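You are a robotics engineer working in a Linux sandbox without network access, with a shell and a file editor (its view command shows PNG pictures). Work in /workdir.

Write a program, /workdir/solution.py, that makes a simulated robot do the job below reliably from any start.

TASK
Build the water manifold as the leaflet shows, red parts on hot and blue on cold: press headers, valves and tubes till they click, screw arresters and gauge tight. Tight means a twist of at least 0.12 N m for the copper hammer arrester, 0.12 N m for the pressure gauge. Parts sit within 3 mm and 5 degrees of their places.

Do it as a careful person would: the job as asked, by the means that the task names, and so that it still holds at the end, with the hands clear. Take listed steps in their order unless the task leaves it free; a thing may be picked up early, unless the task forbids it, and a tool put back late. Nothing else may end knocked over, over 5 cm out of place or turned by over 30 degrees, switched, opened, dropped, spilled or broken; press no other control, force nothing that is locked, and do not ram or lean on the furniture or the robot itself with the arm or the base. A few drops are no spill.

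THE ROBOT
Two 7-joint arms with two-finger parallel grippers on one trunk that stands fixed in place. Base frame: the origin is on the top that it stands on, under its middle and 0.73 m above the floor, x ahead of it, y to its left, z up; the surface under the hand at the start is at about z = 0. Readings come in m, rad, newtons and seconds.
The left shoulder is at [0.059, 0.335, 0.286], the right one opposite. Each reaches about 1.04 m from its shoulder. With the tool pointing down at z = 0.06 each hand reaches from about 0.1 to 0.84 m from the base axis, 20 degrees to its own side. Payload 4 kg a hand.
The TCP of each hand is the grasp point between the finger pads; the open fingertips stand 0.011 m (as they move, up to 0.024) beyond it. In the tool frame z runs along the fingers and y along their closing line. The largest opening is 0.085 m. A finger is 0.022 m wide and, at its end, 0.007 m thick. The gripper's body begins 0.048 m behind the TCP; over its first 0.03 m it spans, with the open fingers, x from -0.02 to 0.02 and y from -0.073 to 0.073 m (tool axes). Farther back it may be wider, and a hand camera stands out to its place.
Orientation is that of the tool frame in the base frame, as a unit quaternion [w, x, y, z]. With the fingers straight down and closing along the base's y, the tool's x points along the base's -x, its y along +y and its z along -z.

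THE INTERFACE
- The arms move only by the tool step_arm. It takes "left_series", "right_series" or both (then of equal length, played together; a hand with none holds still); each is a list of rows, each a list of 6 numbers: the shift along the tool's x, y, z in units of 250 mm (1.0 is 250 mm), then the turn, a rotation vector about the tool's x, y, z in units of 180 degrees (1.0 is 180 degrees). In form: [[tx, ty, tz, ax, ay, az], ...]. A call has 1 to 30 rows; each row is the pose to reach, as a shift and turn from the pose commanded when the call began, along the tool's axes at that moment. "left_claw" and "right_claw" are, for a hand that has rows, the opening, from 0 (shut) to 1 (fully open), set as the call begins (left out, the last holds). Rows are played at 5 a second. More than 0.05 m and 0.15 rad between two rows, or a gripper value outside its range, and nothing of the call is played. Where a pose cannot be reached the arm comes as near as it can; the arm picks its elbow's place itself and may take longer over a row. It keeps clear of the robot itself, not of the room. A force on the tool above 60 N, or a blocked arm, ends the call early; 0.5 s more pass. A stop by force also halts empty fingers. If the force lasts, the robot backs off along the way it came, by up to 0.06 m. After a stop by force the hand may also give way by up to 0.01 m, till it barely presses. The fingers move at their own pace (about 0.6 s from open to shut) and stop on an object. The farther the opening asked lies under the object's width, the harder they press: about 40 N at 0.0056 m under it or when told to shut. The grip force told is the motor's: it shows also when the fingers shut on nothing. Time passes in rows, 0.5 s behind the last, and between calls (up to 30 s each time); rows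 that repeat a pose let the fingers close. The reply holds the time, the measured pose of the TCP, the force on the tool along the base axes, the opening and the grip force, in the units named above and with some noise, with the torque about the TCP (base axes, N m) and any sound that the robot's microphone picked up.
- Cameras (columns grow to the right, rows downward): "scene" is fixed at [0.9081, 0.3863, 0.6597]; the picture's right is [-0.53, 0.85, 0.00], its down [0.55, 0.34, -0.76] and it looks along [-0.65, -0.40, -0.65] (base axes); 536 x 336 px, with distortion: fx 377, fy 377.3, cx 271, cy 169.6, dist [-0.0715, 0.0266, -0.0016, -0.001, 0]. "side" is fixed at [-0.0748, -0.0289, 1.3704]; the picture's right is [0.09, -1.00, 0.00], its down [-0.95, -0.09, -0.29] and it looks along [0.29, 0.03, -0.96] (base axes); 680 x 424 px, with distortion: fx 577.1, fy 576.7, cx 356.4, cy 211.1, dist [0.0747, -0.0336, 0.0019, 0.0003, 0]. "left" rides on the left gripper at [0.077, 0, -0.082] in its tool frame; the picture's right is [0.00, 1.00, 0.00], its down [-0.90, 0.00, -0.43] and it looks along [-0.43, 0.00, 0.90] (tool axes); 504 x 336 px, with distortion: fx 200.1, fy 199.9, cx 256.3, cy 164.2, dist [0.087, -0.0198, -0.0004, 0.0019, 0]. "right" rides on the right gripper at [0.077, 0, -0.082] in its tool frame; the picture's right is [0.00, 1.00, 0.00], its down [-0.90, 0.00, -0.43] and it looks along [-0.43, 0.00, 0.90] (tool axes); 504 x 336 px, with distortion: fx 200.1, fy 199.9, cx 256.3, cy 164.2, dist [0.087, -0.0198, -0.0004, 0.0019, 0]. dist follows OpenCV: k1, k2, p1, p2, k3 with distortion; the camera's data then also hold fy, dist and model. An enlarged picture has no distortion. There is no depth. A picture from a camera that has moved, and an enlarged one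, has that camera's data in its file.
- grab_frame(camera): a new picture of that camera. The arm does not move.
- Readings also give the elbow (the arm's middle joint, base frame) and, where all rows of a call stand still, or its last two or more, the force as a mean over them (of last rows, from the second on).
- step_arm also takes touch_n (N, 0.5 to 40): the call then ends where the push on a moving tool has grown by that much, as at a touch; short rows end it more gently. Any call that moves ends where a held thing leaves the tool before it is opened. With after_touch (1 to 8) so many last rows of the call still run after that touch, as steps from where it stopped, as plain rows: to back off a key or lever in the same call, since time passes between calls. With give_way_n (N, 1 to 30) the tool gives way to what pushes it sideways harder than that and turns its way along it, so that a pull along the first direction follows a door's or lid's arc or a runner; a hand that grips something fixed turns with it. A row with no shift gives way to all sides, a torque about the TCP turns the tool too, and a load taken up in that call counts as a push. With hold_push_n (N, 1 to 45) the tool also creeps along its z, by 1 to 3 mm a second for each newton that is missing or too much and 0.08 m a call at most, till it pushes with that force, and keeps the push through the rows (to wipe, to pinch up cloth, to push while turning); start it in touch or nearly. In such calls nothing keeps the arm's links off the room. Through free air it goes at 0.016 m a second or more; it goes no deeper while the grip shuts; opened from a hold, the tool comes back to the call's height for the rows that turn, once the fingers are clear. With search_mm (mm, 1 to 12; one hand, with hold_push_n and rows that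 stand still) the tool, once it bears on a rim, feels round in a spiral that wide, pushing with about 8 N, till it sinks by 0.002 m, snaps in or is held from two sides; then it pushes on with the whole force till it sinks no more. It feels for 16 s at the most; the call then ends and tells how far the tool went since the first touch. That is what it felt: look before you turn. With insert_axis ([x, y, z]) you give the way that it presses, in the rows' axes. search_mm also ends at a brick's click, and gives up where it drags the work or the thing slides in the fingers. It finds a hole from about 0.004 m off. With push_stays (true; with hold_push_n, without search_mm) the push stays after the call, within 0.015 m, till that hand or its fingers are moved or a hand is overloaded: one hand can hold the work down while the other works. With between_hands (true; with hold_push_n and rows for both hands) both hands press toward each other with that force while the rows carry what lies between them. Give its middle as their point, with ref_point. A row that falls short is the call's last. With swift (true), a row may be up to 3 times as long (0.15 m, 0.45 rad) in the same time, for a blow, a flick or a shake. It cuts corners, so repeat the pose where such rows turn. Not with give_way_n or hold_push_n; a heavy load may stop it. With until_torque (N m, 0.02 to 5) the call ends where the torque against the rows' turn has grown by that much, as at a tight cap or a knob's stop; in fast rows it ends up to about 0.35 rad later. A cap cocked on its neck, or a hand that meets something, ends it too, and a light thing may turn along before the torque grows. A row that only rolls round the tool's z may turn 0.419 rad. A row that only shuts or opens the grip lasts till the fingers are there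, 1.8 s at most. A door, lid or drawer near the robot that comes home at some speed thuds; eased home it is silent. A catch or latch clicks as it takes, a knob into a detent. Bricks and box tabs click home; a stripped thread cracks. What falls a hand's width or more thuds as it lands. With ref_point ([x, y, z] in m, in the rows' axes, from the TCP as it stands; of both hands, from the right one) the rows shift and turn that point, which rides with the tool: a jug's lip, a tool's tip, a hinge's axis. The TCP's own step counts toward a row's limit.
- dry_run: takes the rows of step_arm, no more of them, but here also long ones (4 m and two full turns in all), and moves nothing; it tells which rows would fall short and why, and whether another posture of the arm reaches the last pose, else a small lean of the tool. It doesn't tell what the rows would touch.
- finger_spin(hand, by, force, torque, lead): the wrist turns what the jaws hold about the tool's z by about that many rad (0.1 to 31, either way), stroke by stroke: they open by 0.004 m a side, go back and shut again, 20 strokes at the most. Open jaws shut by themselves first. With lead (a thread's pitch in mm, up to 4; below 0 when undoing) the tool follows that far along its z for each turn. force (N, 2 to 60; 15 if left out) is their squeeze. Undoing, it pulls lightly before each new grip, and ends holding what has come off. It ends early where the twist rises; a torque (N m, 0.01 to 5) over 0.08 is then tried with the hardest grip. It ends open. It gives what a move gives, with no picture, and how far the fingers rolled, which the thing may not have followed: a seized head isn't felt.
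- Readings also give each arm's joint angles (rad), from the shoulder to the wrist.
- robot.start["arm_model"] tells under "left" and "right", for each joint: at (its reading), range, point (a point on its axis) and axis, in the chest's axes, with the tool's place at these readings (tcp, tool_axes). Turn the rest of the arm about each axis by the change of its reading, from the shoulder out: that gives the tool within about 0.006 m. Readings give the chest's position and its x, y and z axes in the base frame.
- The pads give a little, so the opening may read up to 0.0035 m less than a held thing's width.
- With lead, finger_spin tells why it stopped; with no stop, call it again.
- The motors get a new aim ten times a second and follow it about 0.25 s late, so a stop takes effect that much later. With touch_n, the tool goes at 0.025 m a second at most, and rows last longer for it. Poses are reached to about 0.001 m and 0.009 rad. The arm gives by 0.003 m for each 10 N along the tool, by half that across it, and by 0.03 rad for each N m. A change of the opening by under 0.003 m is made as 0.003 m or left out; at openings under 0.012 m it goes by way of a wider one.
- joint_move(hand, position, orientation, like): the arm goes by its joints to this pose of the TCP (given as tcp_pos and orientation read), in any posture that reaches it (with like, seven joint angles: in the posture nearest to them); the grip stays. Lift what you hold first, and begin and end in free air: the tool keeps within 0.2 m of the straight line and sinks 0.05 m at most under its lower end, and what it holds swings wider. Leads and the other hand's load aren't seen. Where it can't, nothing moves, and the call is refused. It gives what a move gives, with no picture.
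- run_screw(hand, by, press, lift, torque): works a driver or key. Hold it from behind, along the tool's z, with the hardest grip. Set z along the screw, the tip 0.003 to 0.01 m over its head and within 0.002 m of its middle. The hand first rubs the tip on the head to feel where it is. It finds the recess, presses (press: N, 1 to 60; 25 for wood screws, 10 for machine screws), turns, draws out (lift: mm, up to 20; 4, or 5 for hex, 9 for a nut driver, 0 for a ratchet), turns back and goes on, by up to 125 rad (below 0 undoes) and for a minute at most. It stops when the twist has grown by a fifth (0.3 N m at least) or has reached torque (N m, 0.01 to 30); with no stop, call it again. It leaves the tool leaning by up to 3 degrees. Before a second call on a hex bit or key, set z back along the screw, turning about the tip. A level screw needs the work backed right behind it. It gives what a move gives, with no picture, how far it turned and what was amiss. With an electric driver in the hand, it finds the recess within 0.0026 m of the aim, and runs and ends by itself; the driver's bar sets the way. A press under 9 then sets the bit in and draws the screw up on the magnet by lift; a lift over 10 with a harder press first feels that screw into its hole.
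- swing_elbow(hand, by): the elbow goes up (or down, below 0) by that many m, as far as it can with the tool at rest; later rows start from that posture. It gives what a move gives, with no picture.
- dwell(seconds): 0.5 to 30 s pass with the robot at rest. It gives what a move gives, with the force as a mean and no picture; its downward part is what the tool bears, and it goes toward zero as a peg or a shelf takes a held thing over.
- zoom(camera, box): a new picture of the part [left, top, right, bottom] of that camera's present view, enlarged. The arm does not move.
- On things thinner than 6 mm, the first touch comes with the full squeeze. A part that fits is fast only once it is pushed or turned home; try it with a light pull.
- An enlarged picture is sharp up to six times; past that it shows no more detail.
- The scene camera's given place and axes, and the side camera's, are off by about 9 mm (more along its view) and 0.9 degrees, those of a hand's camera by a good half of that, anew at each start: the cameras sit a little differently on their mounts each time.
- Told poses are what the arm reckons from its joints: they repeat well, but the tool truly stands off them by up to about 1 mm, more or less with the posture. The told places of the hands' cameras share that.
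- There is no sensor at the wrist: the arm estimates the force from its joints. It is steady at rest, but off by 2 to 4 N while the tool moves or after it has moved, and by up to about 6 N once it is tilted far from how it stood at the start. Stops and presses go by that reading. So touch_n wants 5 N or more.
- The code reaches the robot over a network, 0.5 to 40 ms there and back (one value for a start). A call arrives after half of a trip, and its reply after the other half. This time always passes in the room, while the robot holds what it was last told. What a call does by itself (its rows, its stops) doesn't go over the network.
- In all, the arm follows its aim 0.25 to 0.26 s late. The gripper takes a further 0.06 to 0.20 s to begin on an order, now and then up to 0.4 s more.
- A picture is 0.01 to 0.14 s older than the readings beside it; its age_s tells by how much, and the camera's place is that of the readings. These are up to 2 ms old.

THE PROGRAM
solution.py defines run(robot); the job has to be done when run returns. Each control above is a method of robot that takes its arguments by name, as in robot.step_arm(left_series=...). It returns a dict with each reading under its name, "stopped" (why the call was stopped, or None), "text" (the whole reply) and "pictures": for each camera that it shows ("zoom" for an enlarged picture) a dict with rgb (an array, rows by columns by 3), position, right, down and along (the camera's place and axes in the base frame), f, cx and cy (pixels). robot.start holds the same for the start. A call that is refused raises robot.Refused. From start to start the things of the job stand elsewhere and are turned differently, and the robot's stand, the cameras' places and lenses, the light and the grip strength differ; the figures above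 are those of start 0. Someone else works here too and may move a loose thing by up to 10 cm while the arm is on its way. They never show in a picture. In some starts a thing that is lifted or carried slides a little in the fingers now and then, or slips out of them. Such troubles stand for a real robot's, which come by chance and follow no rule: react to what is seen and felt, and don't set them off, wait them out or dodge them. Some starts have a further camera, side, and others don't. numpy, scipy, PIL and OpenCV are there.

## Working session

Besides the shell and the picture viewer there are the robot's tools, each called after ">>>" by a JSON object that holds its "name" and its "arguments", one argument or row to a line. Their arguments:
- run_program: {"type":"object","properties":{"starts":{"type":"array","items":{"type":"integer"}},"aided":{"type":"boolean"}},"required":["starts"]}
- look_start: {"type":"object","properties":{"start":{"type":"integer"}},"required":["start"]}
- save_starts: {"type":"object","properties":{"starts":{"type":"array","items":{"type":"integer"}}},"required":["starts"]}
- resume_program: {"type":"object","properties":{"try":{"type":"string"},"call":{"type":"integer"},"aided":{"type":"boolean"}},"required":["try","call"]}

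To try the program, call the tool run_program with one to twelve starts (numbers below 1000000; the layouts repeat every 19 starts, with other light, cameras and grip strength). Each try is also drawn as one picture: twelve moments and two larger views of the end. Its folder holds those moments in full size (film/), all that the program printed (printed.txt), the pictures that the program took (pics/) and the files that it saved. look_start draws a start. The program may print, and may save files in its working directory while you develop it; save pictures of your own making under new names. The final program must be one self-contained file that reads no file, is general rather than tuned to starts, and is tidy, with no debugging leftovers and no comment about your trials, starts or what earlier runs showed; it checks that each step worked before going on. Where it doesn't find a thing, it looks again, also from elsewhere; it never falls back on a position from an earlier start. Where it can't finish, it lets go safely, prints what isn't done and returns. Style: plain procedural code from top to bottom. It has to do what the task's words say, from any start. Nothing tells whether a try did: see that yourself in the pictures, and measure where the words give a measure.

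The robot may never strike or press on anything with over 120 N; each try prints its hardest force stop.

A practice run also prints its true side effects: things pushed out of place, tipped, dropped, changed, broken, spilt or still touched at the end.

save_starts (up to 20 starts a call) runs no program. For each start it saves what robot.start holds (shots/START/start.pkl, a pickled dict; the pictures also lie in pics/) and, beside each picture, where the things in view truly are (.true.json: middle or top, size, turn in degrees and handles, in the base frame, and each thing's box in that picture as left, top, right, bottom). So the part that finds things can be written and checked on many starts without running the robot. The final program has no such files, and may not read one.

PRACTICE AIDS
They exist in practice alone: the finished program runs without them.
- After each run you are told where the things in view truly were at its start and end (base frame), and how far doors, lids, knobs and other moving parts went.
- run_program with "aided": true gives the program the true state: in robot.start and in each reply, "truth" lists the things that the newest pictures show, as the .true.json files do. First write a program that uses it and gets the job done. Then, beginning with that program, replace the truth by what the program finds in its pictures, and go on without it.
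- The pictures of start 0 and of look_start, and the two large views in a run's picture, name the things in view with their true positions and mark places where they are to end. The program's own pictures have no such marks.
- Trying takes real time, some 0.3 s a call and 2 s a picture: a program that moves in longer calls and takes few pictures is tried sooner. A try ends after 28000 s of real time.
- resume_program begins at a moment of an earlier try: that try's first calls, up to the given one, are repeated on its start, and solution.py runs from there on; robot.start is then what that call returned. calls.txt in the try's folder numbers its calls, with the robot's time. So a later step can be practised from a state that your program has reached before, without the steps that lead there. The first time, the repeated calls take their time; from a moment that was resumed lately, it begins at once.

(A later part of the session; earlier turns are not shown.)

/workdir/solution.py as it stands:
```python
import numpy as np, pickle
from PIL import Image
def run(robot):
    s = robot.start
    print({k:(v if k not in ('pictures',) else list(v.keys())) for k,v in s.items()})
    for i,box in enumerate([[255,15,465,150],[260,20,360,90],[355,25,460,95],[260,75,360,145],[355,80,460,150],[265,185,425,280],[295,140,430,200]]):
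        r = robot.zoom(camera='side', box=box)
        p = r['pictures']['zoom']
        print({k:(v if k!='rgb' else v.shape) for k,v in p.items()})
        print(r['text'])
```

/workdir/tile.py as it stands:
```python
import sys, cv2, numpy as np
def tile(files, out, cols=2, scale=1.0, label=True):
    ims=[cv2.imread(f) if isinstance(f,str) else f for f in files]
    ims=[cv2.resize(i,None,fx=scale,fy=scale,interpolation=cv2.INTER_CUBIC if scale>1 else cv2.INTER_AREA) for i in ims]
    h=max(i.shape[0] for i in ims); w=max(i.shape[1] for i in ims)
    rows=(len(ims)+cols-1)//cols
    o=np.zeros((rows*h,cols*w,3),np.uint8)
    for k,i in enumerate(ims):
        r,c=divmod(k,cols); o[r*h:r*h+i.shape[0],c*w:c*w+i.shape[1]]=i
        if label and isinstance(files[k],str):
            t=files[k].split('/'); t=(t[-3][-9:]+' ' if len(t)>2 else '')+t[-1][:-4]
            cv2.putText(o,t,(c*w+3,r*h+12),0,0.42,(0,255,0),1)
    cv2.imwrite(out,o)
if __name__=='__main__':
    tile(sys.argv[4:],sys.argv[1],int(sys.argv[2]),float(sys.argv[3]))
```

View /workdir/tmp/a.png

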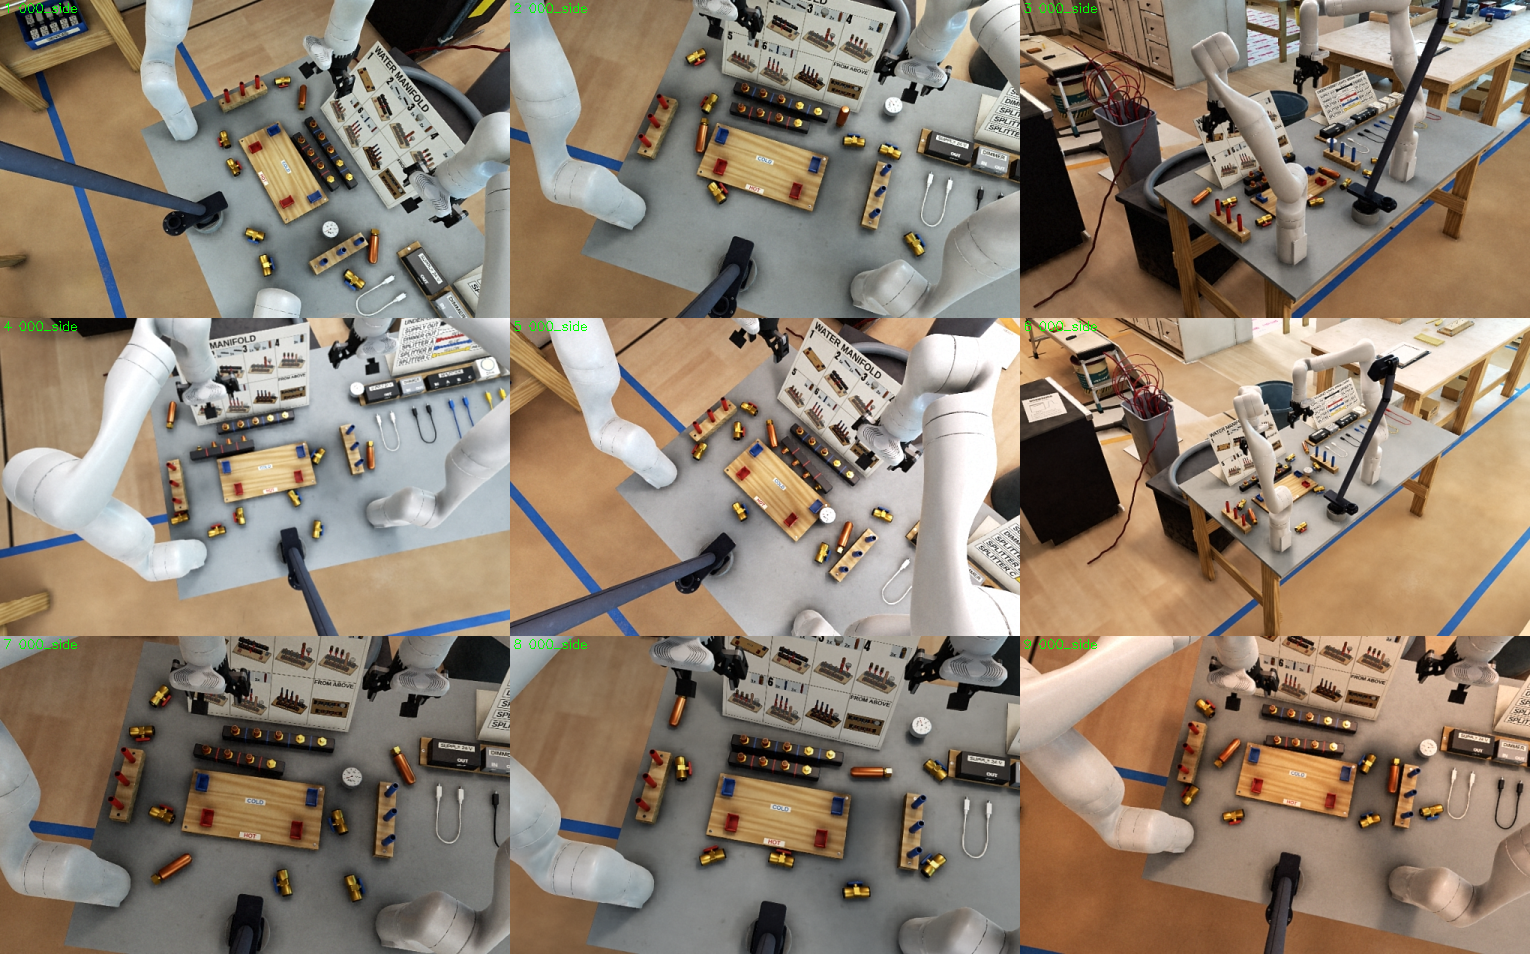

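View /workdir/tmp/b.png

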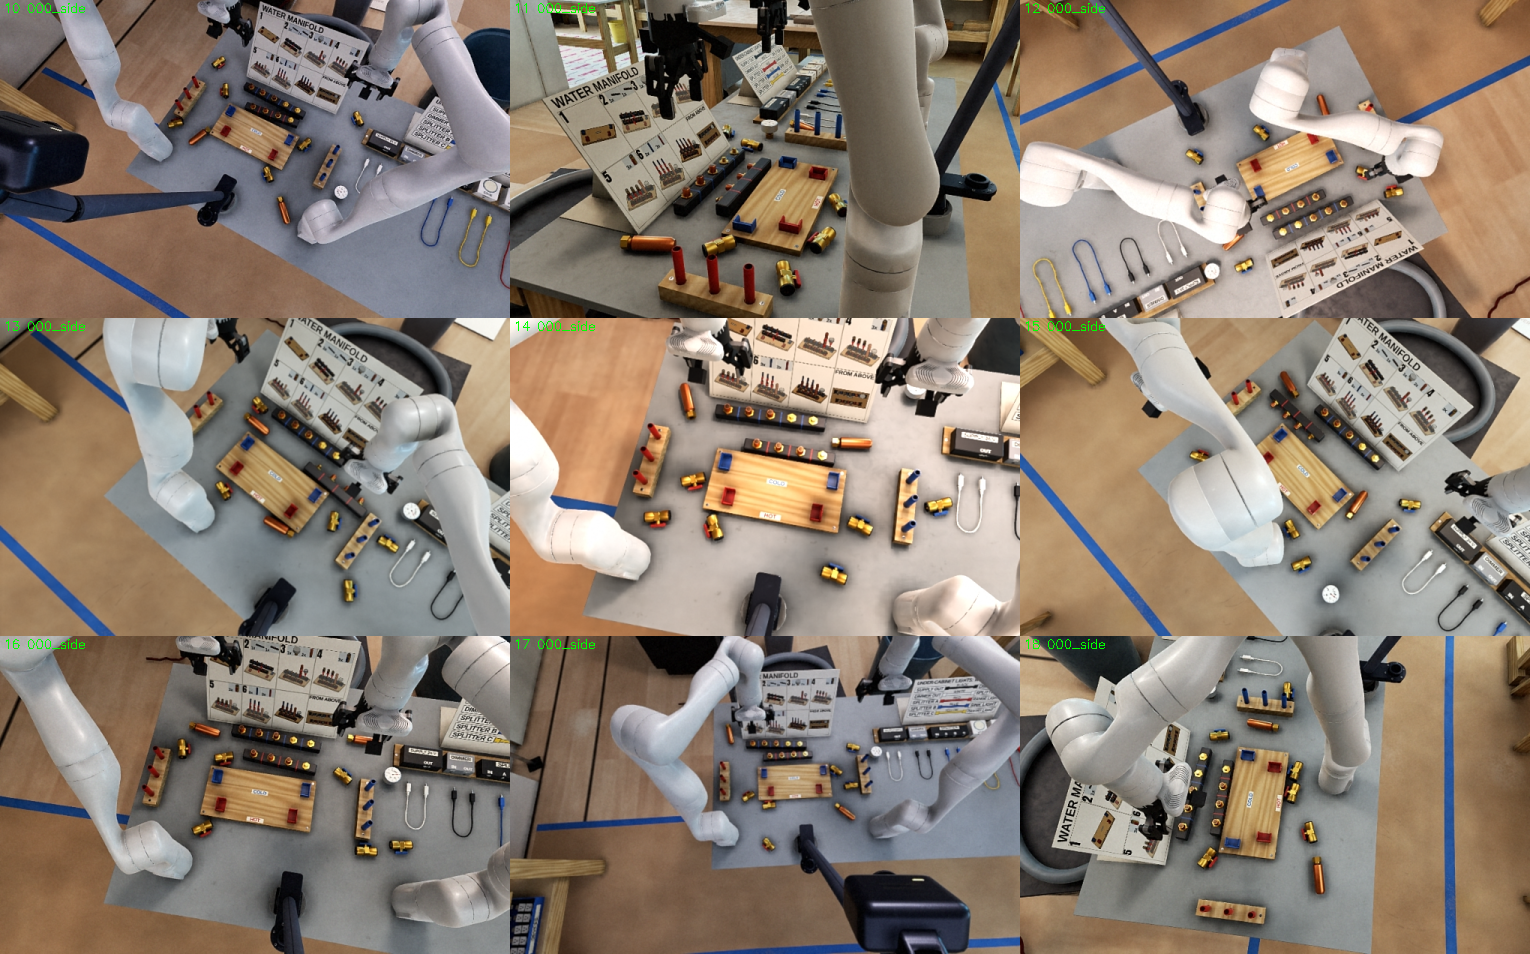

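```bash
cd /workdir; cat > truths.py <<'EOF'
import json, glob, numpy as np
def truth(s):
    out={}
    for f in glob.glob(f'shots/{s}/pics/*.true.json'):
        for t in json.load(open(f))['things']:
            out[(t['name'],tuple(t['centre']))]=t
    return sorted(out.values(), key=lambda t:(t['name'],t['centre']))
if __name__=='__main__':
  ab={'hot water header':'H','cold water header':'C','copper hammer arrester':'A','pressure gauge':'G','blue handled valve':'bv','red handled valve':'rv','red tube':'rt','blue tube':'bt'}
  for s in range(19):
    T=truth(s)
    print(s,len(T),' '.join('%s(%d,%d%s|%d%s)'%(ab.get(t['name'],t['name']),t['centre'][0]*1000,t['centre'][1]*1000,(',%d'%(t['centre'][2]*1000)) if 'valve' in t['name'] else '',t['yaw'],'' if t['tilt'] in (0,90) else ' T%d'%t['tilt']) for t in T))
EOF
python3 truths.py; python3 - <<'EOF'
import pickle, numpy as np
np.set_printoptions(precision=4,suppress=True,linewidth=160)
for s in (0,12,15):
    d=pickle.load(open(f'/workdir/shots/{s}/start.pkl','rb'))
    for h in ('left','right'):
        m=d['arm_model'][h]
        print(s,h,m['at'],m['point'][:2],m['axis'][:2], d[h+'_orientation'])
print(d['arm_model']['right']['range'])
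EOF
```

```text
0 16 bv(147,-116,11|0) bv(302,-165,12|56) bv(324,-369,11|-10) bt(240,-288|-90) bt(300,-288|-90) C(464,-6|-91) A(442,195|163) A(459,-339|33) H(403,28|-85) G(466,-203|-47) rv(127,40,11|13) rv(341,262,11|71) rv(497,296,11|-77) rt(240,342|-90) rt(300,342|-90) rt(360,342|-90)
1 16 bv(99,-216,11|-12) bv(104,-125,11|-135) bv(297,-371,11|-156) bt(240,-288|-90) bt(300,-288|-90) C(458,4|-90) A(405,-320|-41) A(490,236|-125) H(396,-2|-86) G(311,-219|-48) rv(151,111,11|2) rv(161,217,11|172) rv(459,330,11|-108) rt(240,342|-90) rt(300,342|-90) rt(360,342|-90)
2 16 bv(211,-415,11|-43) bv(436,-192,11|12) bv(438,-295,11|-6) bt(240,-288|-90) bt(300,-288|-90) C(481,37|-91) A(314,217|12) A(477,-142|101) H(425,54|-88) G(556,-267|-177) rv(179,117,12|-35) rv(416,238,11|82) rv(544,322,11|-130) rt(240,342|-90) rt(300,342|-90) rt(360,342|-90)
3 16 bv(143,-225,11|98) bv(165,-104,11|-170) bv(186,-348,11|-47) bt(240,-238|-90) bt(300,-238|-90) C(468,35|-89) A(272,-121|8) A(514,359|-74) H(395,106|-98) G(404,-294|-95) rv(180,71,12|-24) rv(232,286,11|168) rv(406,306,11|167) rt(240,392|-90) rt(300,392|-90) rt(360,392|-90)
4 16 bv(48,-106,11|-110) bv(172,-54,11|-72) bv(304,-165,12|47) bt(240,-288|-90) bt(300,-288|-90) C(471,27|-90) A(265,-350|-12) A(565,324|162) H(405,165|90) G(509,-355|130) rv(119,237,11|4) rv(149,153,11|90) rv(189,353,12|5) rt(240,342|-90) rt(300,342|-90) rt(360,342|-90)
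5 16 bv(153,52,11|-15) bv(239,-222,11|-70) bv(462,-272,11|22) bt(240,-288|-90) bt(300,-288|-90) C(479,-6|-89) A(321,-235|-160) A(410,169|56) H(400,12|-97) G(328,-152|-99) rv(194,302,11|109) rv(339,258,11|-46) rv(427,294,11|12) rt(240,342|-90) rt(300,342|-90) rt(360,342|-90)
6 16 bv(171,-57,11|155) bv(311,-183,11|76) bv(462,-136,11|-176) bt(240,-238|-90) bt(300,-238|-90) C(456,93|-90) A(266,317|156) A(475,-268|147) H(408,37|-89) G(296,-103|-159) rv(49,195,11|177) rv(151,266,11|15) rv(371,306,11|28) rt(240,392|-90) rt(300,392|-90) rt(360,392|-90)
7 16 bv(116,-63,11|110) bv(131,-232,11|-66) bv(277,-177,11|113) bt(240,-288|-90) bt(300,-288|-90) C(473,-7|-90) A(115,195|132) A(445,-326|29) H(404,83|-95) G(386,-197|-111) rv(243,244,11|-14) rv(442,340,11|-167) rv(550,313,11|-115) rt(240,342|-90) rt(300,342|-90) rt(360,342|-90)
8 16 bv(141,-177,11|14) bv(232,-343,11|52) bv(473,-340,11|-38) bt(240,-288|-90) bt(300,-288|-90) C(455,38|-90) A(433,-178|-80) A(520,338|-3) H(405,62|-91) G(566,-283|154) rv(161,166,11|29) rv(183,2,11|-3) rv(361,286,11|-71) rt(240,342|-90) rt(300,342|-90) rt(360,342|-90)
9 16 bv(214,-199,11|32) bv(270,-370,11|-155) bv(374,-162,13|70) bt(240,-288|-90) bt(300,-288|-90) C(471,27|-90) A(322,242|151) A(352,-248|2) H(390,24|-85) G(444,-320|58) rv(141,182,11|-156) rv(179,324,11|70) rv(446,335,11|-32) rt(240,342|-90) rt(300,342|-90) rt(360,342|-90)
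10 16 bv(161,-97,11|139) bv(342,-175,11|-110) bv(545,-311,11|135) bt(240,-288|-90) bt(300,-288|-90) C(461,29|-92) A(70,-216|44) A(177,220|-19) H(396,7|-84) G(224,-370|-146) rv(183,340,11|46) rv(404,239,11|122) rv(514,330,11|-111) rt(240,342|-90) rt(300,342|-90) rt(360,342|-90)
11 16 bv(167,14,11|-147) bv(464,-190,11|79) bv(564,-254,11|-161) bt(240,-288|-90) bt(300,-288|-90) C(476,10|-92) A(360,-360|-28) A(479,262|16) H(401,10|87) G(442,-282|23) rv(180,142,11|-16) rv(205,258,11|-153) rv(357,221,11|-41) rt(240,342|-90) rt(300,342|-90) rt(360,342|-90)
12 16 bv(119,-49,11|117) bv(146,190,11|109) bv(526,-57,11|-2) bt(240,-88|-90) bt(300,-88|-90) C(482,216|-92) A(167,416|-7) A(430,-47|105) H(423,171|-92) G(489,-151|155) rv(321,483,11|100) rv(426,437,11|-44) rv(521,495,11|166) rt(240,542|-90) rt(300,542|-90) rt(360,542|-90)
13 16 bv(172,-152,11|-52) bv(303,-4,11|-66) bv(354,-161,11|7) bt(240,-88|-90) bt(300,-88|-90) bt(360,-88|-90) C(471,227|-90) A(183,120|-80) A(402,385|88) H(394,57|86) G(464,-155|11) rv(167,320,11|-19) rv(457,422,11|168) rt(240,542|-90) rt(300,542|-90) rt(360,542|-90)
14 16 bv(112,-144,11|-10) bv(237,-189,11|-17) bv(314,-369,11|-156) bt(240,-288|-90) bt(300,-288|-90) C(470,75|-88) A(441,-141|98) A(480,298|-154) H(385,11|-90) G(611,-278|17) rv(161,291,11|-165) rv(162,157,11|122) rv(267,229,11|-155) rt(240,342|-90) rt(300,342|-90) rt(360,342|-90)
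15 16 bv(96,221,11|-110) bv(143,320,11|165) bv(464,120,11|-141) bt(240,112|-90) bt(300,112|-90) C(487,407|-88) A(347,234|-170) A(477,676|-105) H(407,577|-88) G(100,111|56) rv(97,691,11|25) rv(126,479,11|20) rv(172,585,11|72) rt(240,742|-90) rt(300,742|-90) rt(360,742|-90)
16 16 bv(182,-203,11|6) bv(205,-302,11|-171) bv(400,-120,11|-36) bt(240,-188|-90) bt(300,-188|-90) C(484,106|-93) A(482,335|80) A(526,-168|89) H(409,83|-94) G(410,-255|55) rv(164,272,11|-145) rv(394,255,11|-159) rv(406,387,11|-73) rt(240,442|-90) rt(300,442|-90) rt(360,442|-90)
17 16 bv(256,-226,11|7) bv(325,-165,11|139) bv(436,-259,11|161) bt(240,-288|-90) bt(300,-288|-90) C(469,99|-94) A(133,-186|47) A(538,319|10) H(409,49|-89) G(397,-351|-14) rv(7,159,11|129) rv(183,147,11|7) rv(230,240,11|32) rt(240,342|-90) rt(300,342|-90) rt(360,342|-90)
18 16 bv(182,318,11|-13) bv(234,48,11|-179) bv(430,227,11|-78) bt(240,112|-90) bt(300,112|-90) C(467,426|-94) A(77,620|-78) A(300,178|175) H(383,430|-90) G(485,87|-130) rv(117,504,11|21) rv(181,389,11|-11) rv(389,612,11|152) rt(240,742|-90) rt(300,742|-90) rt(360,742|-90)
0 left [-0.15952, 0.33022, -0.72414, 1.71025, 0.23195, 1.18979, 2.51659] [[0.06, 0.33, -0.1283], [0.0591, 0.3353, 0.0]] [[0.0, 0.0, -1.0], [-0.1588, 0.9873, 0.0]] [0.0, 0.0, 1.0, -0.001]
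0 right [-0.41609, 0.56008, -1.01194, 1.57778, 0.49061, 1.27776, 2.47156] [[0.06, -0.33, -0.1283], [0.0578, -0.3349, 0.0]] [[0.0, 0.0, 1.0], [0.4042, 0.9147, 0.0]] [0.001, -0.001, 1.0, 0.0]
12 left [0.56933, 0.43878, 1.27776, 1.74044, -0.43703, 1.29224, -2.33298] [[0.06, 0.33, -0.1283], [0.0629, 0.3345, 0.0]] [[0.0, 0.0, -1.0], [0.5391, 0.8423, 0.0]] [0.001, 0.001, 1.0, 0.0]
12 right [0.88733, 0.42813, 0.03037, 1.26344, -0.01326, 1.44985, 2.28411] [[0.06, -0.33, -0.1283], [0.0642, -0.3334, 0.0]] [[0.0, 0.0, 1.0], [-0.7753, 0.6315, 0.0]] [0.0, 0.0, 1.0, 0.0]
15 left [-0.92241, 0.09163, 0.37717, 1.66679, -0.03491, 1.39015, -1.83678] [[0.06, 0.33, -0.1283], [0.0557, 0.3332, 0.0]] [[0.0, 0.0, -1.0], [-0.7971, 0.6039, 0.0]] [0.0, 0.0, 1.0, 0.0]
15 right [0.84038, 0.6463, 0.07749, 0.94806, -0.04695, 1.54828, 2.36422] [[0.06, -0.33, -0.1283], [0.064, -0.3336, 0.0]] [[0.0, 0.0, 1.0], [-0.7449, 0.6671, 0.0]] [0.0, 0.0, 1.0, 0.0]
[[-3.05433, 3.05433], [-2.19911, 2.19911], [-3.05433, 3.05433], [0.03491, 2.53073], [-3.05433, 3.05433], [-2.04204, 2.04204], [-3.05433, 3.05433]]
```

```bash
cd /workdir; mkdir -p src exp; cat > src/x0.py <<'EOF'
import numpy as np, pickle, cv2, time
from scipy.spatial.transform import Rotation as Rot
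np.set_printoptions(precision=4,suppress=True,linewidth=200)
class G: pass
S=G()
def note(r):
    for k,v in r.items():
        if k not in('pictures',): S.r[k]=v
    return r
def begin(robot):
    S.robot=robot; S.r={}; note(robot.start); S.log=[]
def pose(h):
    q=S.r[h+'_orientation']
    return np.array(S.r[h+'_tcp_pos']), Rot.from_quat([q[1],q[2],q[3],q[0]]).as_matrix()
def quat(R):
    q=Rot.from_matrix(R).as_quat(); return [float(q[3]),float(q[0]),float(q[1]),float(q[2])]
def Rz(a): return Rot.from_rotvec([0,0,a]).as_matrix()
def Ry(a): return Rot.from_rotvec([0,a,0]).as_matrix()
def Rx(a): return Rot.from_rotvec([a,0,0]).as_matrix()
DOWN=np.diag([-1.,1,-1])
def rows_to(h,p,R,step=0.045,astep=0.14,hold=0):
    p0,R0=pose(h)
    d=R0.T@(np.array(p)-p0); w=Rot.from_matrix(R0.T@R).as_rotvec()
    n=int(max(1,np.ceil(np.linalg.norm(d)/step),np.ceil(np.linalg.norm(w)/astep)))
    rows=[list(map(float,np.r_[d*k/n/0.25,w*k/n/np.pi])) for k in range(1,n+1)]
    return rows+[rows[-1]]*hold
def step(h,rows,claw=None,**kw):
    a={h+'_series':rows}
    if claw is not None: a[h+'_claw']=float(claw)
    r=note(S.robot.step_arm(**a,**kw))
    return r
def move(h,p,R=None,claw=None,step_=0.045,hold=0,**kw):
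    if R is None: R=pose(h)[1]
    r=step(h,rows_to(h,p,R,step_,hold=hold),claw,**kw)
    p1,R1=pose(h)
    print('move',h,np.array(p),'err',(p1-p)*1000,np.degrees(Rot.from_matrix(R1@R.T).as_rotvec()),'F',r.get(h+'_contact_force'),'w',r.get(h+'_gripper_width'),r['stopped'],'t',r['clock'],list(r['pictures']))
    return r
def jmove(h,p,R,like=None):
    kw={} if like is None else dict(like=list(map(float,like)))
    r=note(S.robot.joint_move(hand=h,position=list(map(float,p)),orientation=quat(R),**kw))
    p1,R1=pose(h)
    print('jmove',h,np.array(p),'err',(p1-p)*1000,np.degrees(Rot.from_matrix(R1@R.T).as_rotvec()),r[h+'_joint angles'],r['stopped'],'t',r['clock'])
    return r
CAMP=np.array([0.077,0,-0.082]); a_=np.arctan2(0.4305,0.9026)
CAMR=np.array([[0,1,0],[-np.cos(a_),0,-np.sin(a_)],[-np.sin(a_),0,np.cos(a_)]]).T
def zoom_at(h,P,half,tag=''):
    p,R=pose(h); c=p+R@CAMP; v=(R@CAMR).T@(np.array(P)-c)
    x,y=v[:2]/v[2]; r2=x*x+y*y; k=1+0.087*r2-0.0198*r2*r2
    u=256.3+200.1*x*k; w=164.2+199.9*y*k
    hh=half/v[2]*200
    box=[int(round(u-1.5*hh)),int(round(w-hh)),int(round(u+1.5*hh)),int(round(w+hh))]
    box=[max(box[0],0),max(box[1],0),min(box[2],504),min(box[3],336)]
    r=S.robot.zoom(camera=h,box=box)
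    pic=r['pictures']['zoom']; keep(pic,h,tag,box)
    return pic
def keep(pic,h,tag,box=None):
    S.log.append(dict(pic=pic,hand=h,pose=pose(h) if h in('left','right') else None,tag=tag,box=box,q=S.r.get(h+'_joint angles'),w=S.r.get(h+'_gripper_width')))
def frame(h,tag=''):
    r=S.robot.grab_frame(camera=h); pic=r['pictures'][h]; keep(pic,h,tag); return pic
def dump():
    pickle.dump(S.log,open('log.pkl','wb'))
def look_from(h,P,dist,yaw,pitch,joint=False):
    "camera at dist from P; tool yaw; pitch = tilt of optical axis from vertical"
    R=Rz(yaw)@Ry(-(pitch-a_))@DOWN
    c=np.array(P)-dist*(R@CAMR)[:,2]
    return (jmove if joint else move)(h,c-R@CAMP,R)
EOF
cat > exp/e1.py <<'EOF'
def run(robot):
    begin(robot)
    t=time.time()
    h='left'
    r=move(h,[0.33,0.15,0.2],DOWN); print(r['text']); print(time.time()-t)
    r=robot.dry_run(left_series=[[0.9,0.3,0.6,0,0,0]]); print(r)
    frame(h); print(time.time()-t)
    V=[0.341,0.262,0.011]; A=[0.442,0.195,0.014]
    look_from(h,V,0.2,0,0.0); frame(h); zoom_at(h,V,0.035,'valve top')
    zoom_at(h,[0.3,0.342,0.06],0.09,'rack')
    look_from(h,V,0.2,np.radians(-19),0.9); zoom_at(h,V,0.035,'valve end'); zoom_at(h,A,0.05,'arr')
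    look_from(h,V,0.2,np.radians(71),0.7); zoom_at(h,V,0.035,'valve side')
    look_from(h,A,0.2,0,0.0); zoom_at(h,A,0.055,'arr top'); zoom_at(h,[0.497,0.296,0.011],0.035,'v2')
    look_from(h,[0.27,0.03,0.02],0.3,0,0.0); frame(h); zoom_at(h,[0.27,0.03,0.02],0.13,'board')
    look_from(h,[0.31,0.15,0.02],0.2,0,0.0); zoom_at(h,[0.31,0.15,0.02],0.035,'clip')
    look_from(h,[0.31,0.15,0.02],0.2,0,0.9); zoom_at(h,[0.31,0.15,0.02],0.035,'clip');zoom_at(h,[0.40,0.1,0.03],0.04,'hdr')
    move(h,[0.36,0.1,0.2],Ry(-0.5)@DOWN); frame(h)
    for y in (0.14,0.05,-0.04,-0.13):
        zoom_at(h,[0.54,y,0.04],0.05,'leaflet')
    for y in (0.14,0.05,-0.04,-0.13):
        zoom_at(h,[0.61,y,0.10],0.05,'leaflet')
    print(time.time()-t)
    dump()
EOF
cat src/x0.py exp/e1.py > solution.py
```

```text
(no output)
```

>>> {"name": "run_program", "arguments": {
  "starts": [0],
  "aided": true
}}

```text
start 0: the program ran to its end; ended at 22 s after 33 calls; force stops 0; side effects: none; picture: runs/003_start0/film.png
truly, at the start (base frame, m): hot water header middle [0.403, 0.028, 0.026], turned -85.0 degrees; cold water header middle [0.464, -0.006, 0.026], turned -91.0 degrees; copper hammer arrester middle [0.442, 0.195, 0.014], turned 163.0 degrees; copper hammer arrester middle [0.459, -0.339, 0.014], turned 33.0 degrees; pressure gauge middle [0.466, -0.203, 0.024], turned -47.0 degrees; blue handled valve middle [0.147, -0.116, 0.011], turned 0.0 degrees; blue handled valve middle [0.302, -0.165, 0.012], turned 56.0 degrees; blue handled valve middle [0.324, -0.369, 0.011], turned -10.0 degrees; red handled valve middle [0.127, 0.04, 0.011], turned 13.0 degrees; red handled valve middle [0.341, 0.262, 0.011], turned 71.0 degrees; red handled valve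 middle [0.497, 0.296, 0.011], turned -77.0 degrees; red tube middle [0.24, 0.342, 0.051], turned -90.0 degrees; red tube middle [0.3, 0.342, 0.051], turned -90.0 degrees; red tube middle [0.36, 0.342, 0.051], turned -90.0 degrees; blue tube middle [0.24, -0.288, 0.051], turned -90.0 degrees; blue tube middle [0.3, -0.288, 0.051], turned -90.0 degrees
truly, at the end (base frame, m): hot water header middle [0.403, 0.028, 0.026], turned -85.0 degrees; cold water header middle [0.464, -0.006, 0.026], turned -91.0 degrees; copper hammer arrester middle [0.442, 0.195, 0.014], turned 163.0 degrees; copper hammer arrester middle [0.459, -0.339, 0.014], turned 33.0 degrees; pressure gauge middle [0.466, -0.203, 0.024], turned -47.0 degrees; blue handled valve middle [0.147, -0.116, 0.011], turned 0.0 degrees; blue handled valve middle [0.302, -0.165, 0.012], turned 56.0 degrees; blue handled valve middle [0.324, -0.369, 0.011], turned -10.0 degrees; red handled valve middle [0.127, 0.04, 0.011], turned 13.0 degrees; red handled valve middle [0.341, 0.262, 0.011], turned 71.0 degrees; red handled valve middle [0.497, 0.296, 0.011], turned -77.0 degrees; red tube middle [0.24, 0.342, 0.051], turned -90.0 degrees; red tube middle [0.3, 0.342, 0.051], turned -90.0 degrees; red tube middle [0.36, 0.342, 0.051], turned -90.0 degrees; blue tube middle [0.24, -0.288, 0.051], turned -90.0 degrees; blue tube middle [0.3, -0.288, 0.051], turned -90.0 degrees
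.302, -0.165, 0.012], 'size': [0.026, 0.038, 0.06], 'yaw': 56.0, 'tilt': 90, 'foot_top_z': [-0.004, 0.027]}, {'name': 'blue handled valve', 'centre': [0.324, -0.369, 0.011], 'size': [0.026, 0.038, 0.06], 'yaw': -10.0, 'tilt': 90, 'foot_top_z': [-0.007, 0.028]}, {'name': 'red handled valve', 'centre': [0.127, 0.04, 0.011], 'size': [0.026, 0.038, 0.06], 'yaw': 13.0, 'tilt': 90, 'foot_top_z': [-0.007, 0.028]}, {'name': 'red handled valve', 'centre': [0.341, 0.262, 0.011], 'size': [0.026, 0.038, 0.06], 'yaw': 71.0, 'tilt': 90, 'foot_top_z': [-0.007, 0.028]}, {'name': 'red handled valve', 'centre': [0.497, 0.296, 0.011], 'size': [0.026, 0.038, 0.06], 'yaw': -77.0, 'tilt': 90, 'foot_top_z': [-0.007, 0.028]}, {'name': 'red tube', 'centre': [0.24, 0.342, 0.051], 'size': [0.016, 0.016, 0.09], 'yaw': -90.0, 'tilt': 0, 'foot_top_z': [0.006, 0.096]}, {'name': 'red tube', 'centre': [0.3, 0.342, 0.051], 'size': [0.016, 0.016, 0.09], 'yaw': -90.0, 'tilt': 0, 'foot_top_z': [0.006, 0.096]}, {'name': 'red tube', 'centre': [0.36, 0.342, 0.051], 'size': [0.016, 0.016, 0.09], 'yaw': -90.0, 'tilt': 0, 'foot_top_z': [0.006, 0.096]}, {'name': 'blue tube', 'centre': [0.24, -0.288, 0.051], 'size': [0.016, 0.016, 0.09], 'yaw': -90.0, 'tilt': 0, 'foot_top_z': [0.006, 0.096]}, {'name': 'blue tube', 'centre': [0.3, -0.288, 0.051], 'size': [0.016, 0.016, 0.09], 'yaw': -90.0, 'tilt': 0, 'foot_top_z': [0.006, 0.096]}], 'pictures': {}}
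1.3744690418243408
move left [0.3752 0.262  0.1038] err [ 0.2011 -0.4     0.2608] [-0.1371  0.0434 -0.0865] F [0.8, -0.8, -0.7] w 0.0851 None t 3.5 []
move left [0.2923 0.2788 0.0955] err [25.2612 -3.8554  2.8013] [ 2.6877 15.326   5.0774] F [-0.1, -0.6, 1.3] w 0.0851 None t 6.6 []
move left [0.33   0.2302 0.104 ] err [-0.444  -0.0815 -0.6389] [-0.1438 -0.1813  0.1011] F [0.2, 0.3, 0.5] w 0.0851 None t 9.6 []
move left [0.4762 0.195  0.1068] err [ 0.0011 -0.3    -0.4392] [0.0253 0.2669 0.1117] F [0.0, -0.8, -1.4] w 0.0851 None t 12.4 []
move left [0.3042 0.03   0.2128] err [ 0.6011  0.5    -0.8392] [-0.0612 -0.3172  0.2488] F [-0.8, -0.5, -0.2] w 0.0851 None t 15.0 []
move left [0.3442 0.15   0.1128] err [-0.1989 -0.8     1.3608] [ 0.3713  0.0434 -0.4366] F [-0.2, -0.9, -0.4] w 0.0851 None t 17.2 []
move left [0.2585 0.15   0.1045] err [10.6651 -1.      1.2013] [0.1716 6.6152 0.275 ] F [0.3, -1.9, 1.2] w 0.0851 None t 19.8 []
move left [0.36 0.1  0.2 ] err [0.  0.9 0.7] [-0.3896 -0.1746  0.1369] F [-0.2, -1.6, 0.1] w 0.0851 None t 21.3 []
20.348676681518555
```

```bash
cd /workdir; cut -c1-420 runs/003_start0/printed.txt | head -30; ls runs/003_start0 runs/003_start0/pics | grep -v json | tr '\n' ' '; F=($(ls runs/003_start0/pics/*_zoom.png)); python3 tile.py tmp/a.png 3 1 ${F[@]:0:11};  python3 tile.py tmp/b.png 3 1 ${F[@]:11}
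```

```text
move left [0.33 0.15 0.2 ] err [-0.2 -0.4  0.2] [0. 0. 0.] F [0.6, 0.2, 1.2] w 0.0851 None t 1.3 []
clock: 1.3
left_tcp_pos: [0.3298, 0.1496, 0.2002]
left_orientation: [0.0, 0.0, 1.0, 0.0]
left_contact_force: [0.6, 0.2, 1.2]
left_moment: [-0.01, 0.03, 0.22]
left_gripper_width: 0.0851
left_finger_force: 0.0
left_joint angles: [-0.049, 0.258, -0.766, 2.025, 0.222, 0.941, 2.311]
left_elbow: [0.163, 0.3419, 0.694]
right_tcp_pos: [0.4901, -0.2339, 0.248]
right_orientation: [0.001, 0.0, 1.0, 0.0]
right_contact_force: [-0.1, 0.2, -0.2]
right_moment: [-0.04, -0.01, 0.0]
right_gripper_width: 0.0851
right_finger_force: 0.0
right_joint angles: [-0.417, 0.56, -1.012, 1.578, 0.49, 1.278, 2.471]
right_elbow: [0.2569, -0.426, 0.6449]
left joints allow a turn about the tool's z of: [1.92, -5.76]
chest position: [-0.0, 0.0001, 0.286]
chest axes: [[1.0, 0.0, 0.0], [0.0, 1.0, 0.0], [0.0, 0.0, 1.0]]
0.8241453170776367
{'stopped': None, 'text': 'left hand would fall short: row 1 (row 1: joint 4 at its end (1 is at the shoulder); short by 0.116 m and 0.0 rad; no clear posture reaches the last pose from here; it does with the tool turned by [0.367, 0.367, 0.0] rad about the base axes)', 'left hand would fall short': 'row 1 (row 1: joint 4 at its end (1 is at the shoulder); short by 0.116 m and 0.0 rad; no clear posture reaches the la
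1.3744690418243408
move left [0.3752 0.262  0.1038] err [ 0.2011 -0.4     0.2608] [-0.1371  0.0434 -0.0865] F [0.8, -0.8, -0.7] w 0.0851 None t 3.5 []
move left [0.2923 0.2788 0.0955] err [25.2612 -3.8554  2.8013] [ 2.6877 15.326   5.0774] F [-0.1, -0.6, 1.3] w 0.0851 None t 6.6 []
move left [0.33   0.2302 0.104 ] err [-0.444  -0.0815 -0.6389] [-0.1438 -0.1813  0.1011] F [0.2, 0.3, 0.5] w 0.0851 None t 9.6 []
move left [0.4762 0.195  0.1068] err [ 0.0011 -0.3    -0.4392] [0.0253 0.2669 0.1117] F [0.0, -0.8, -1.4] w 0.0851 None t 12.4 []
move left [0.3042 0.03   0.2128] err [ 0.6011  0.5    -0.8392] [-0.0612 -0.3172  0.2488] F [-0.8, -0.5, -0.2] w 0.0851 None t 15.0 []
move left [0.3442 0.15   0.1128] err [-0.1989 -0.8     1.3608] [ 0.3713  0.0434 -0.4366] F [-0.2, -0.9, -0.4] w 0.0851 None t 17.2 []
runs/003_start0: calls.txt film film.png log.pkl pics printed.txt solution.py  runs/003_start0/pics: 000_left.png 000_right.png 000_scene.png 000_side.png 003_left.png 005_left.png 006_zoom.png 007_zoom.png 010_zoom.png 011_zoom.png 013_zoom.png 016_zoom.png 017_zoom.png 019_left.png 020_zoom.png 022_zoom.png 025_zoom.png 026_zoom.png 028_left.png 029_zoom.png 030_zoom.png 031_zoom.png 032_zoom.png 033_zoom.png 034_zoom.png 035_zoom.png 036_zoom.png 
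```

View /workdir/tmp/a.png

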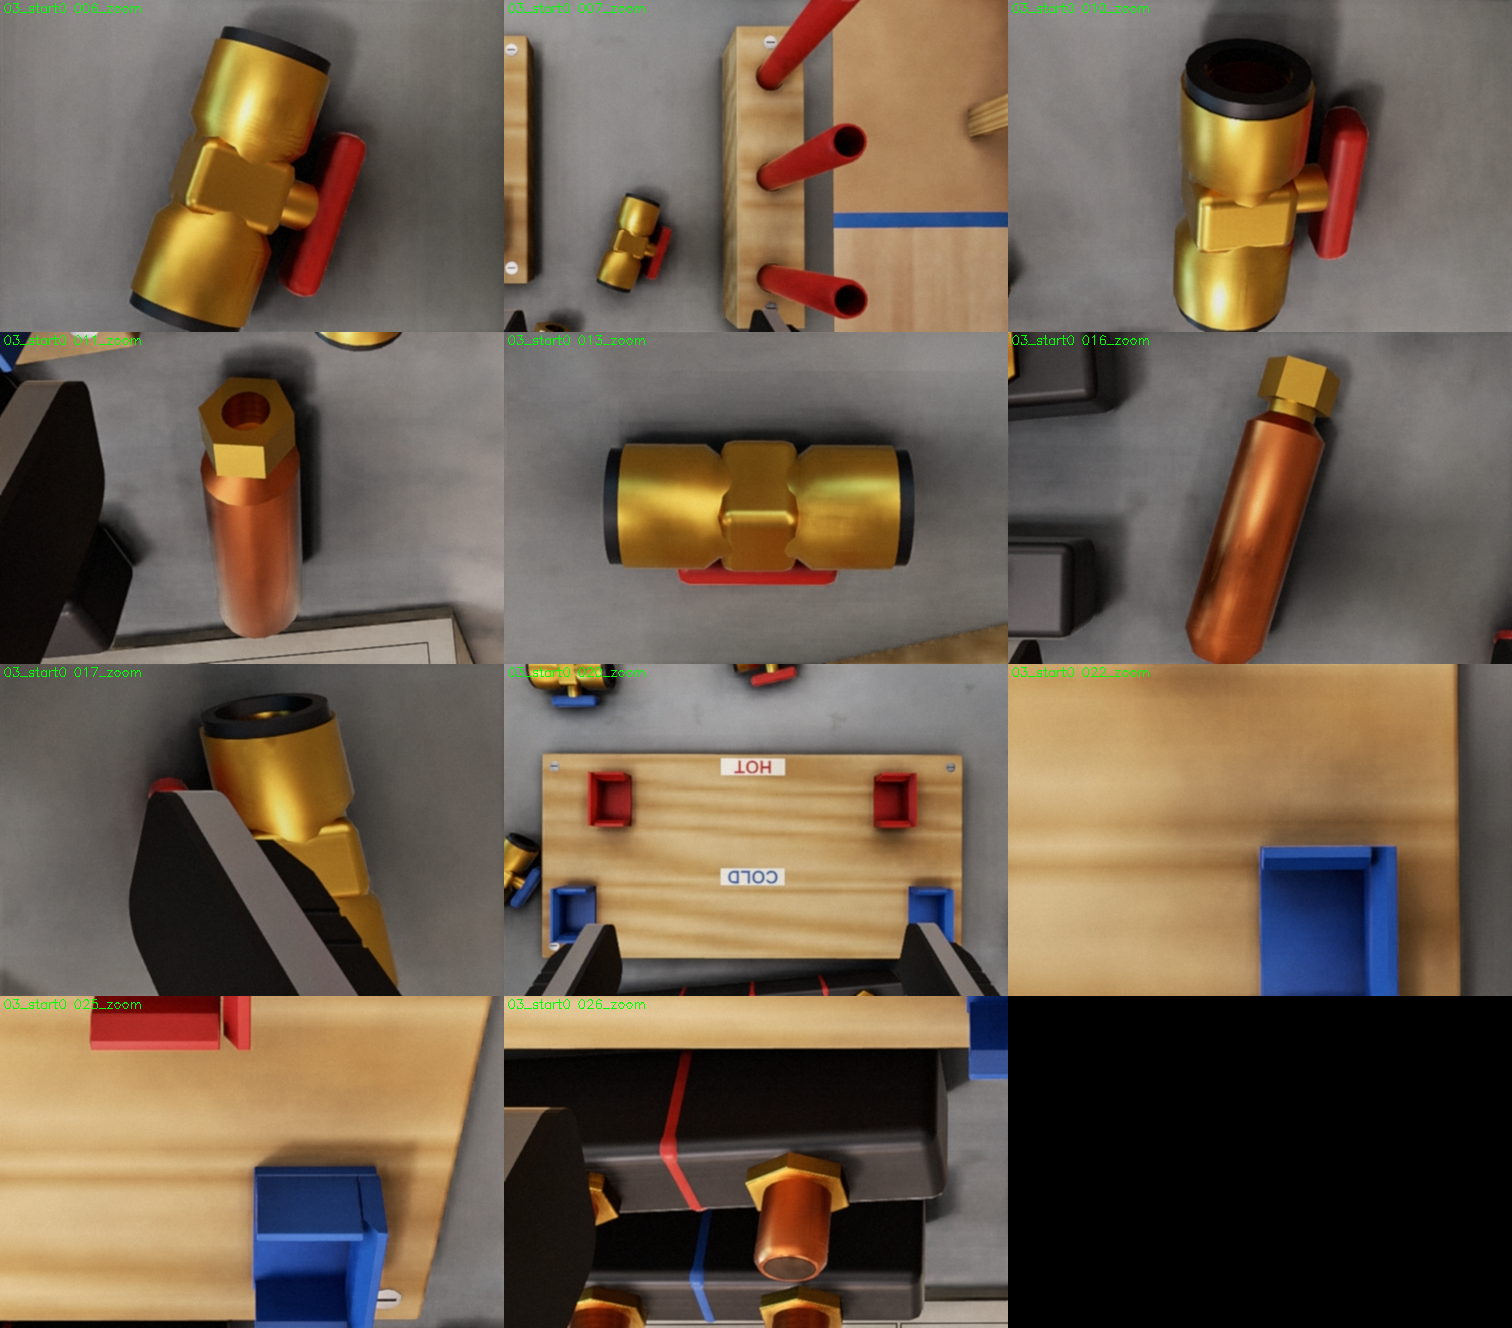

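View /workdir/tmp/b.png

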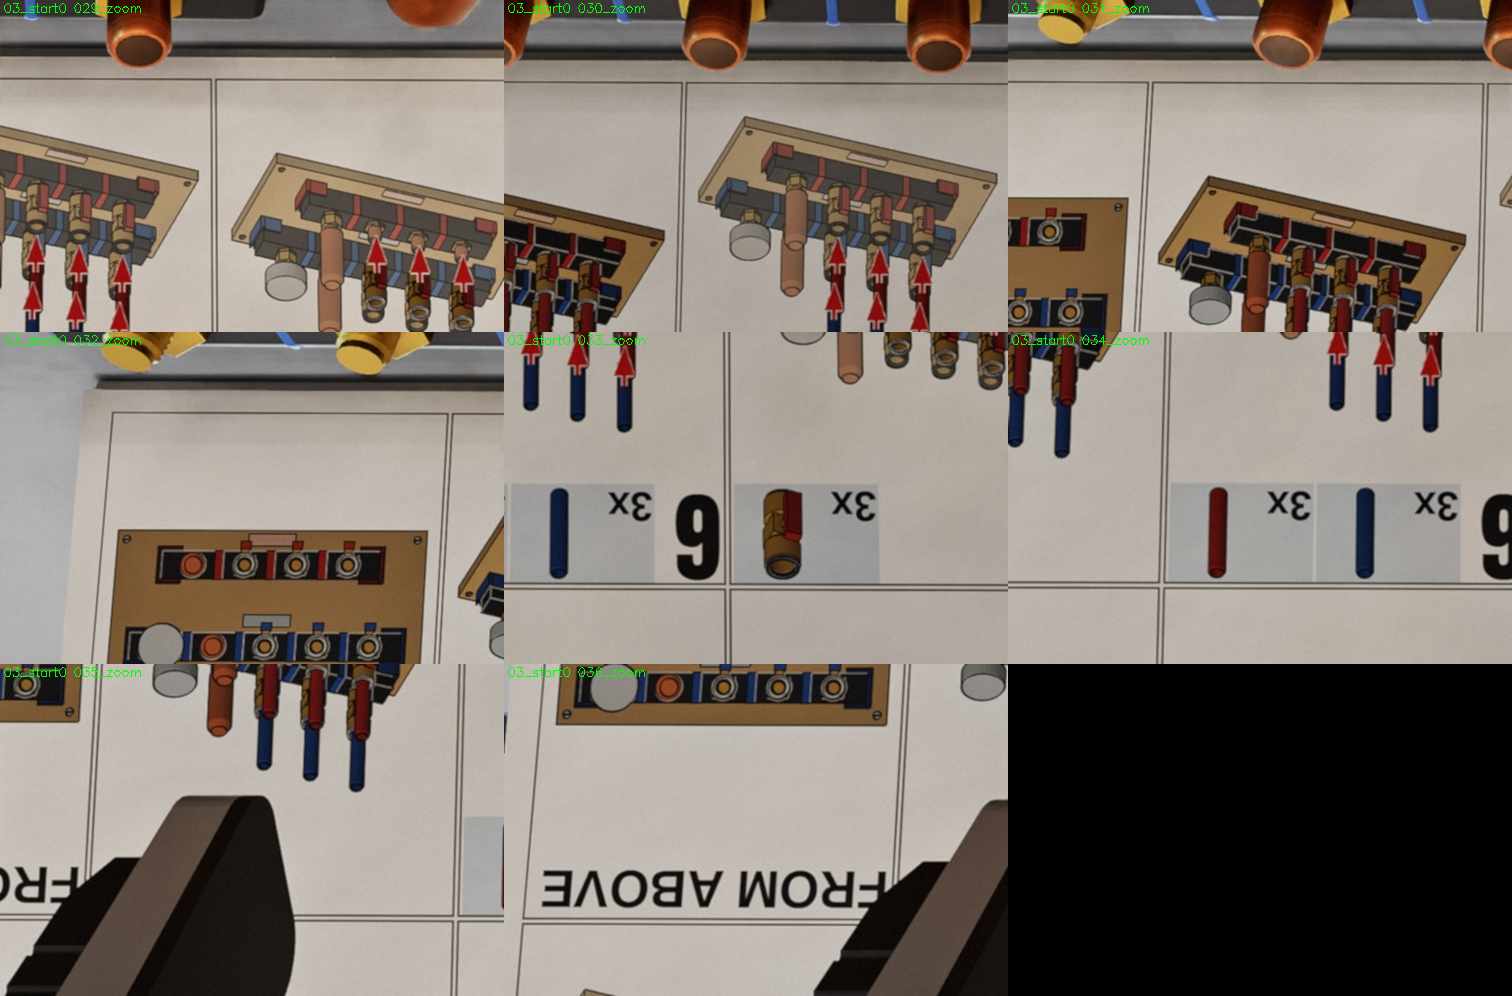

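```bash
cd /workdir; cat > src/x1.py <<'EOF'
def fk(h,q):
    m=S.robot.start['arm_model'][h] if not hasattr(S,'model') else S.model[h]
    R=np.eye(3); t=np.array([0,0,0.286]); pts=[];ax=[]
    for i in range(7):
        a=np.array(m['axis'][i]); a=a/np.linalg.norm(a); p=np.array(m['point'][i])
        pts.append(R@p+t); ax.append(R@a)
        Ri=Rot.from_rotvec(a*(q[i]-m['at'][i])).as_matrix()
        t=R@(p-Ri@p)+t; R=R@Ri
    return R@np.array(m['tcp'])+t, R@np.array(m['tool_axes']).T, np.array(pts), np.array(ax)
LIM=np.array([[-3.05,3.05],[-2.19,2.19],[-3.05,3.05],[0.04,2.52],[-3.05,3.05],[-2.04,2.04],[-3.05,3.05]])
def ik1(h,p,R,q,n=60):
    q=np.array(q,float)
    for _ in range(n):
        p0,R0,pts,ax=fk(h,q)
        e=np.r_[p-p0,0.3*Rot.from_matrix(R@R0.T).as_rotvec()]
        if np.linalg.norm(e)<1e-4: return q
        J=np.vstack([np.cross(ax,p0-pts).T,0.3*ax.T])
        dq=J.T@np.linalg.solve(J@J.T+1e-4*np.eye(6),e)
        q=np.clip(q+dq*min(1,0.4/np.abs(dq).max()),LIM[:,0],LIM[:,1])
    return None
def ik(h,p,R):
    p=np.array(p); best=None
    w=p-R[:,2]*0.31; sg=1 if h=='left' else -1
    az=np.arctan2(w[1]-0.33*sg,w[0]-0.06)
    for q7 in (-2,0,2):
      for q3 in (0,-0.6,0.6):
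        q=ik1(h,p,R,[-sg*az,0.4,q3,1.7,0,1.0,q7])
        if q is not None:
            c=q[2]**2+0.3*q[4]**2+0.05*q[6]**2+(3 if abs(q[6])>2.9 else 0)
            if best is None or c<best[0]: best=(c,q)
    return None if best is None else best[1]
def goto(h,p,R):
    q=ik(h,p,R)
    if q is None: print('no ik',p); return None
    try: r=jmove(h,p,R,q)
    except S.robot.Refused as e: print('refused',e); return None
    p1,R1,_,_=fk(h,r[h+'_joint angles'])
    print('   like',q,'fk err',(p1-pose(h)[0])*1000, np.degrees(Rot.from_matrix(R1@pose(h)[1].T).as_rotvec()))
    return r
def view(h,P,dist,yaw,pitch,joint=True):
    R=Rz(np.radians(yaw))@Ry(-(np.radians(pitch)-a_))@DOWN
    c=np.array(P)-dist*(R@CAMR)[:,2]
    return (goto if joint else move)(h,c-R@CAMP,R)
EOF
cat > exp/e2.py <<'EOF'
def run(robot):
    begin(robot)
    B=np.array([0.27,0.02,0.02])
    goto('right',[0.35,-0.42,0.3],DOWN)
    for h,yaws in (('left',[(0,0),(0,30),(-60,25),(-120,25),(180,25),(120,25),(60,25)]),('right',[(0,0),(0,30),(-60,25),(-120,25),(180,25),(120,25),(60,25)])):
        for yaw,pitch in yaws:
            if view(h,B,0.33,yaw,pitch) is None: continue
            frame(h,'board'); zoom_at(h,B,0.125,'board')
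            for P in ([0.225,0.13,0.025],[0.225,-0.085,0.025],[0.315,0.16,0.025],[0.315,-0.11,0.025]): zoom_at(h,P,0.045,'clip')
        goto(h,[0.35,0.42 if h=='left' else -0.42,0.3],DOWN)
    # the left gripper seen by the right camera
    for yaw,w in ((0,1),(90,1),(90,0.45),(90,0),(180,0.45)):
        goto('left',[0.33,0.12,0.2],Rz(np.radians(yaw))@DOWN)
        move('left',[0.33,0.12,0.2],Rz(np.radians(yaw))@DOWN,claw=w,hold=4)
        view('right',[0.33,0.12,0.29],0.36,90,90)
        zoom_at('right',[0.33,0.12,0.29],0.12,'grip'); S.log[-1]['other']=pose('left'); S.log[-1]['ow']=S.r['left_gripper_width']
    dump()
EOF
cat src/x0.py src/x1.py exp/e2.py > solution.py
```

```text
(no output)
```

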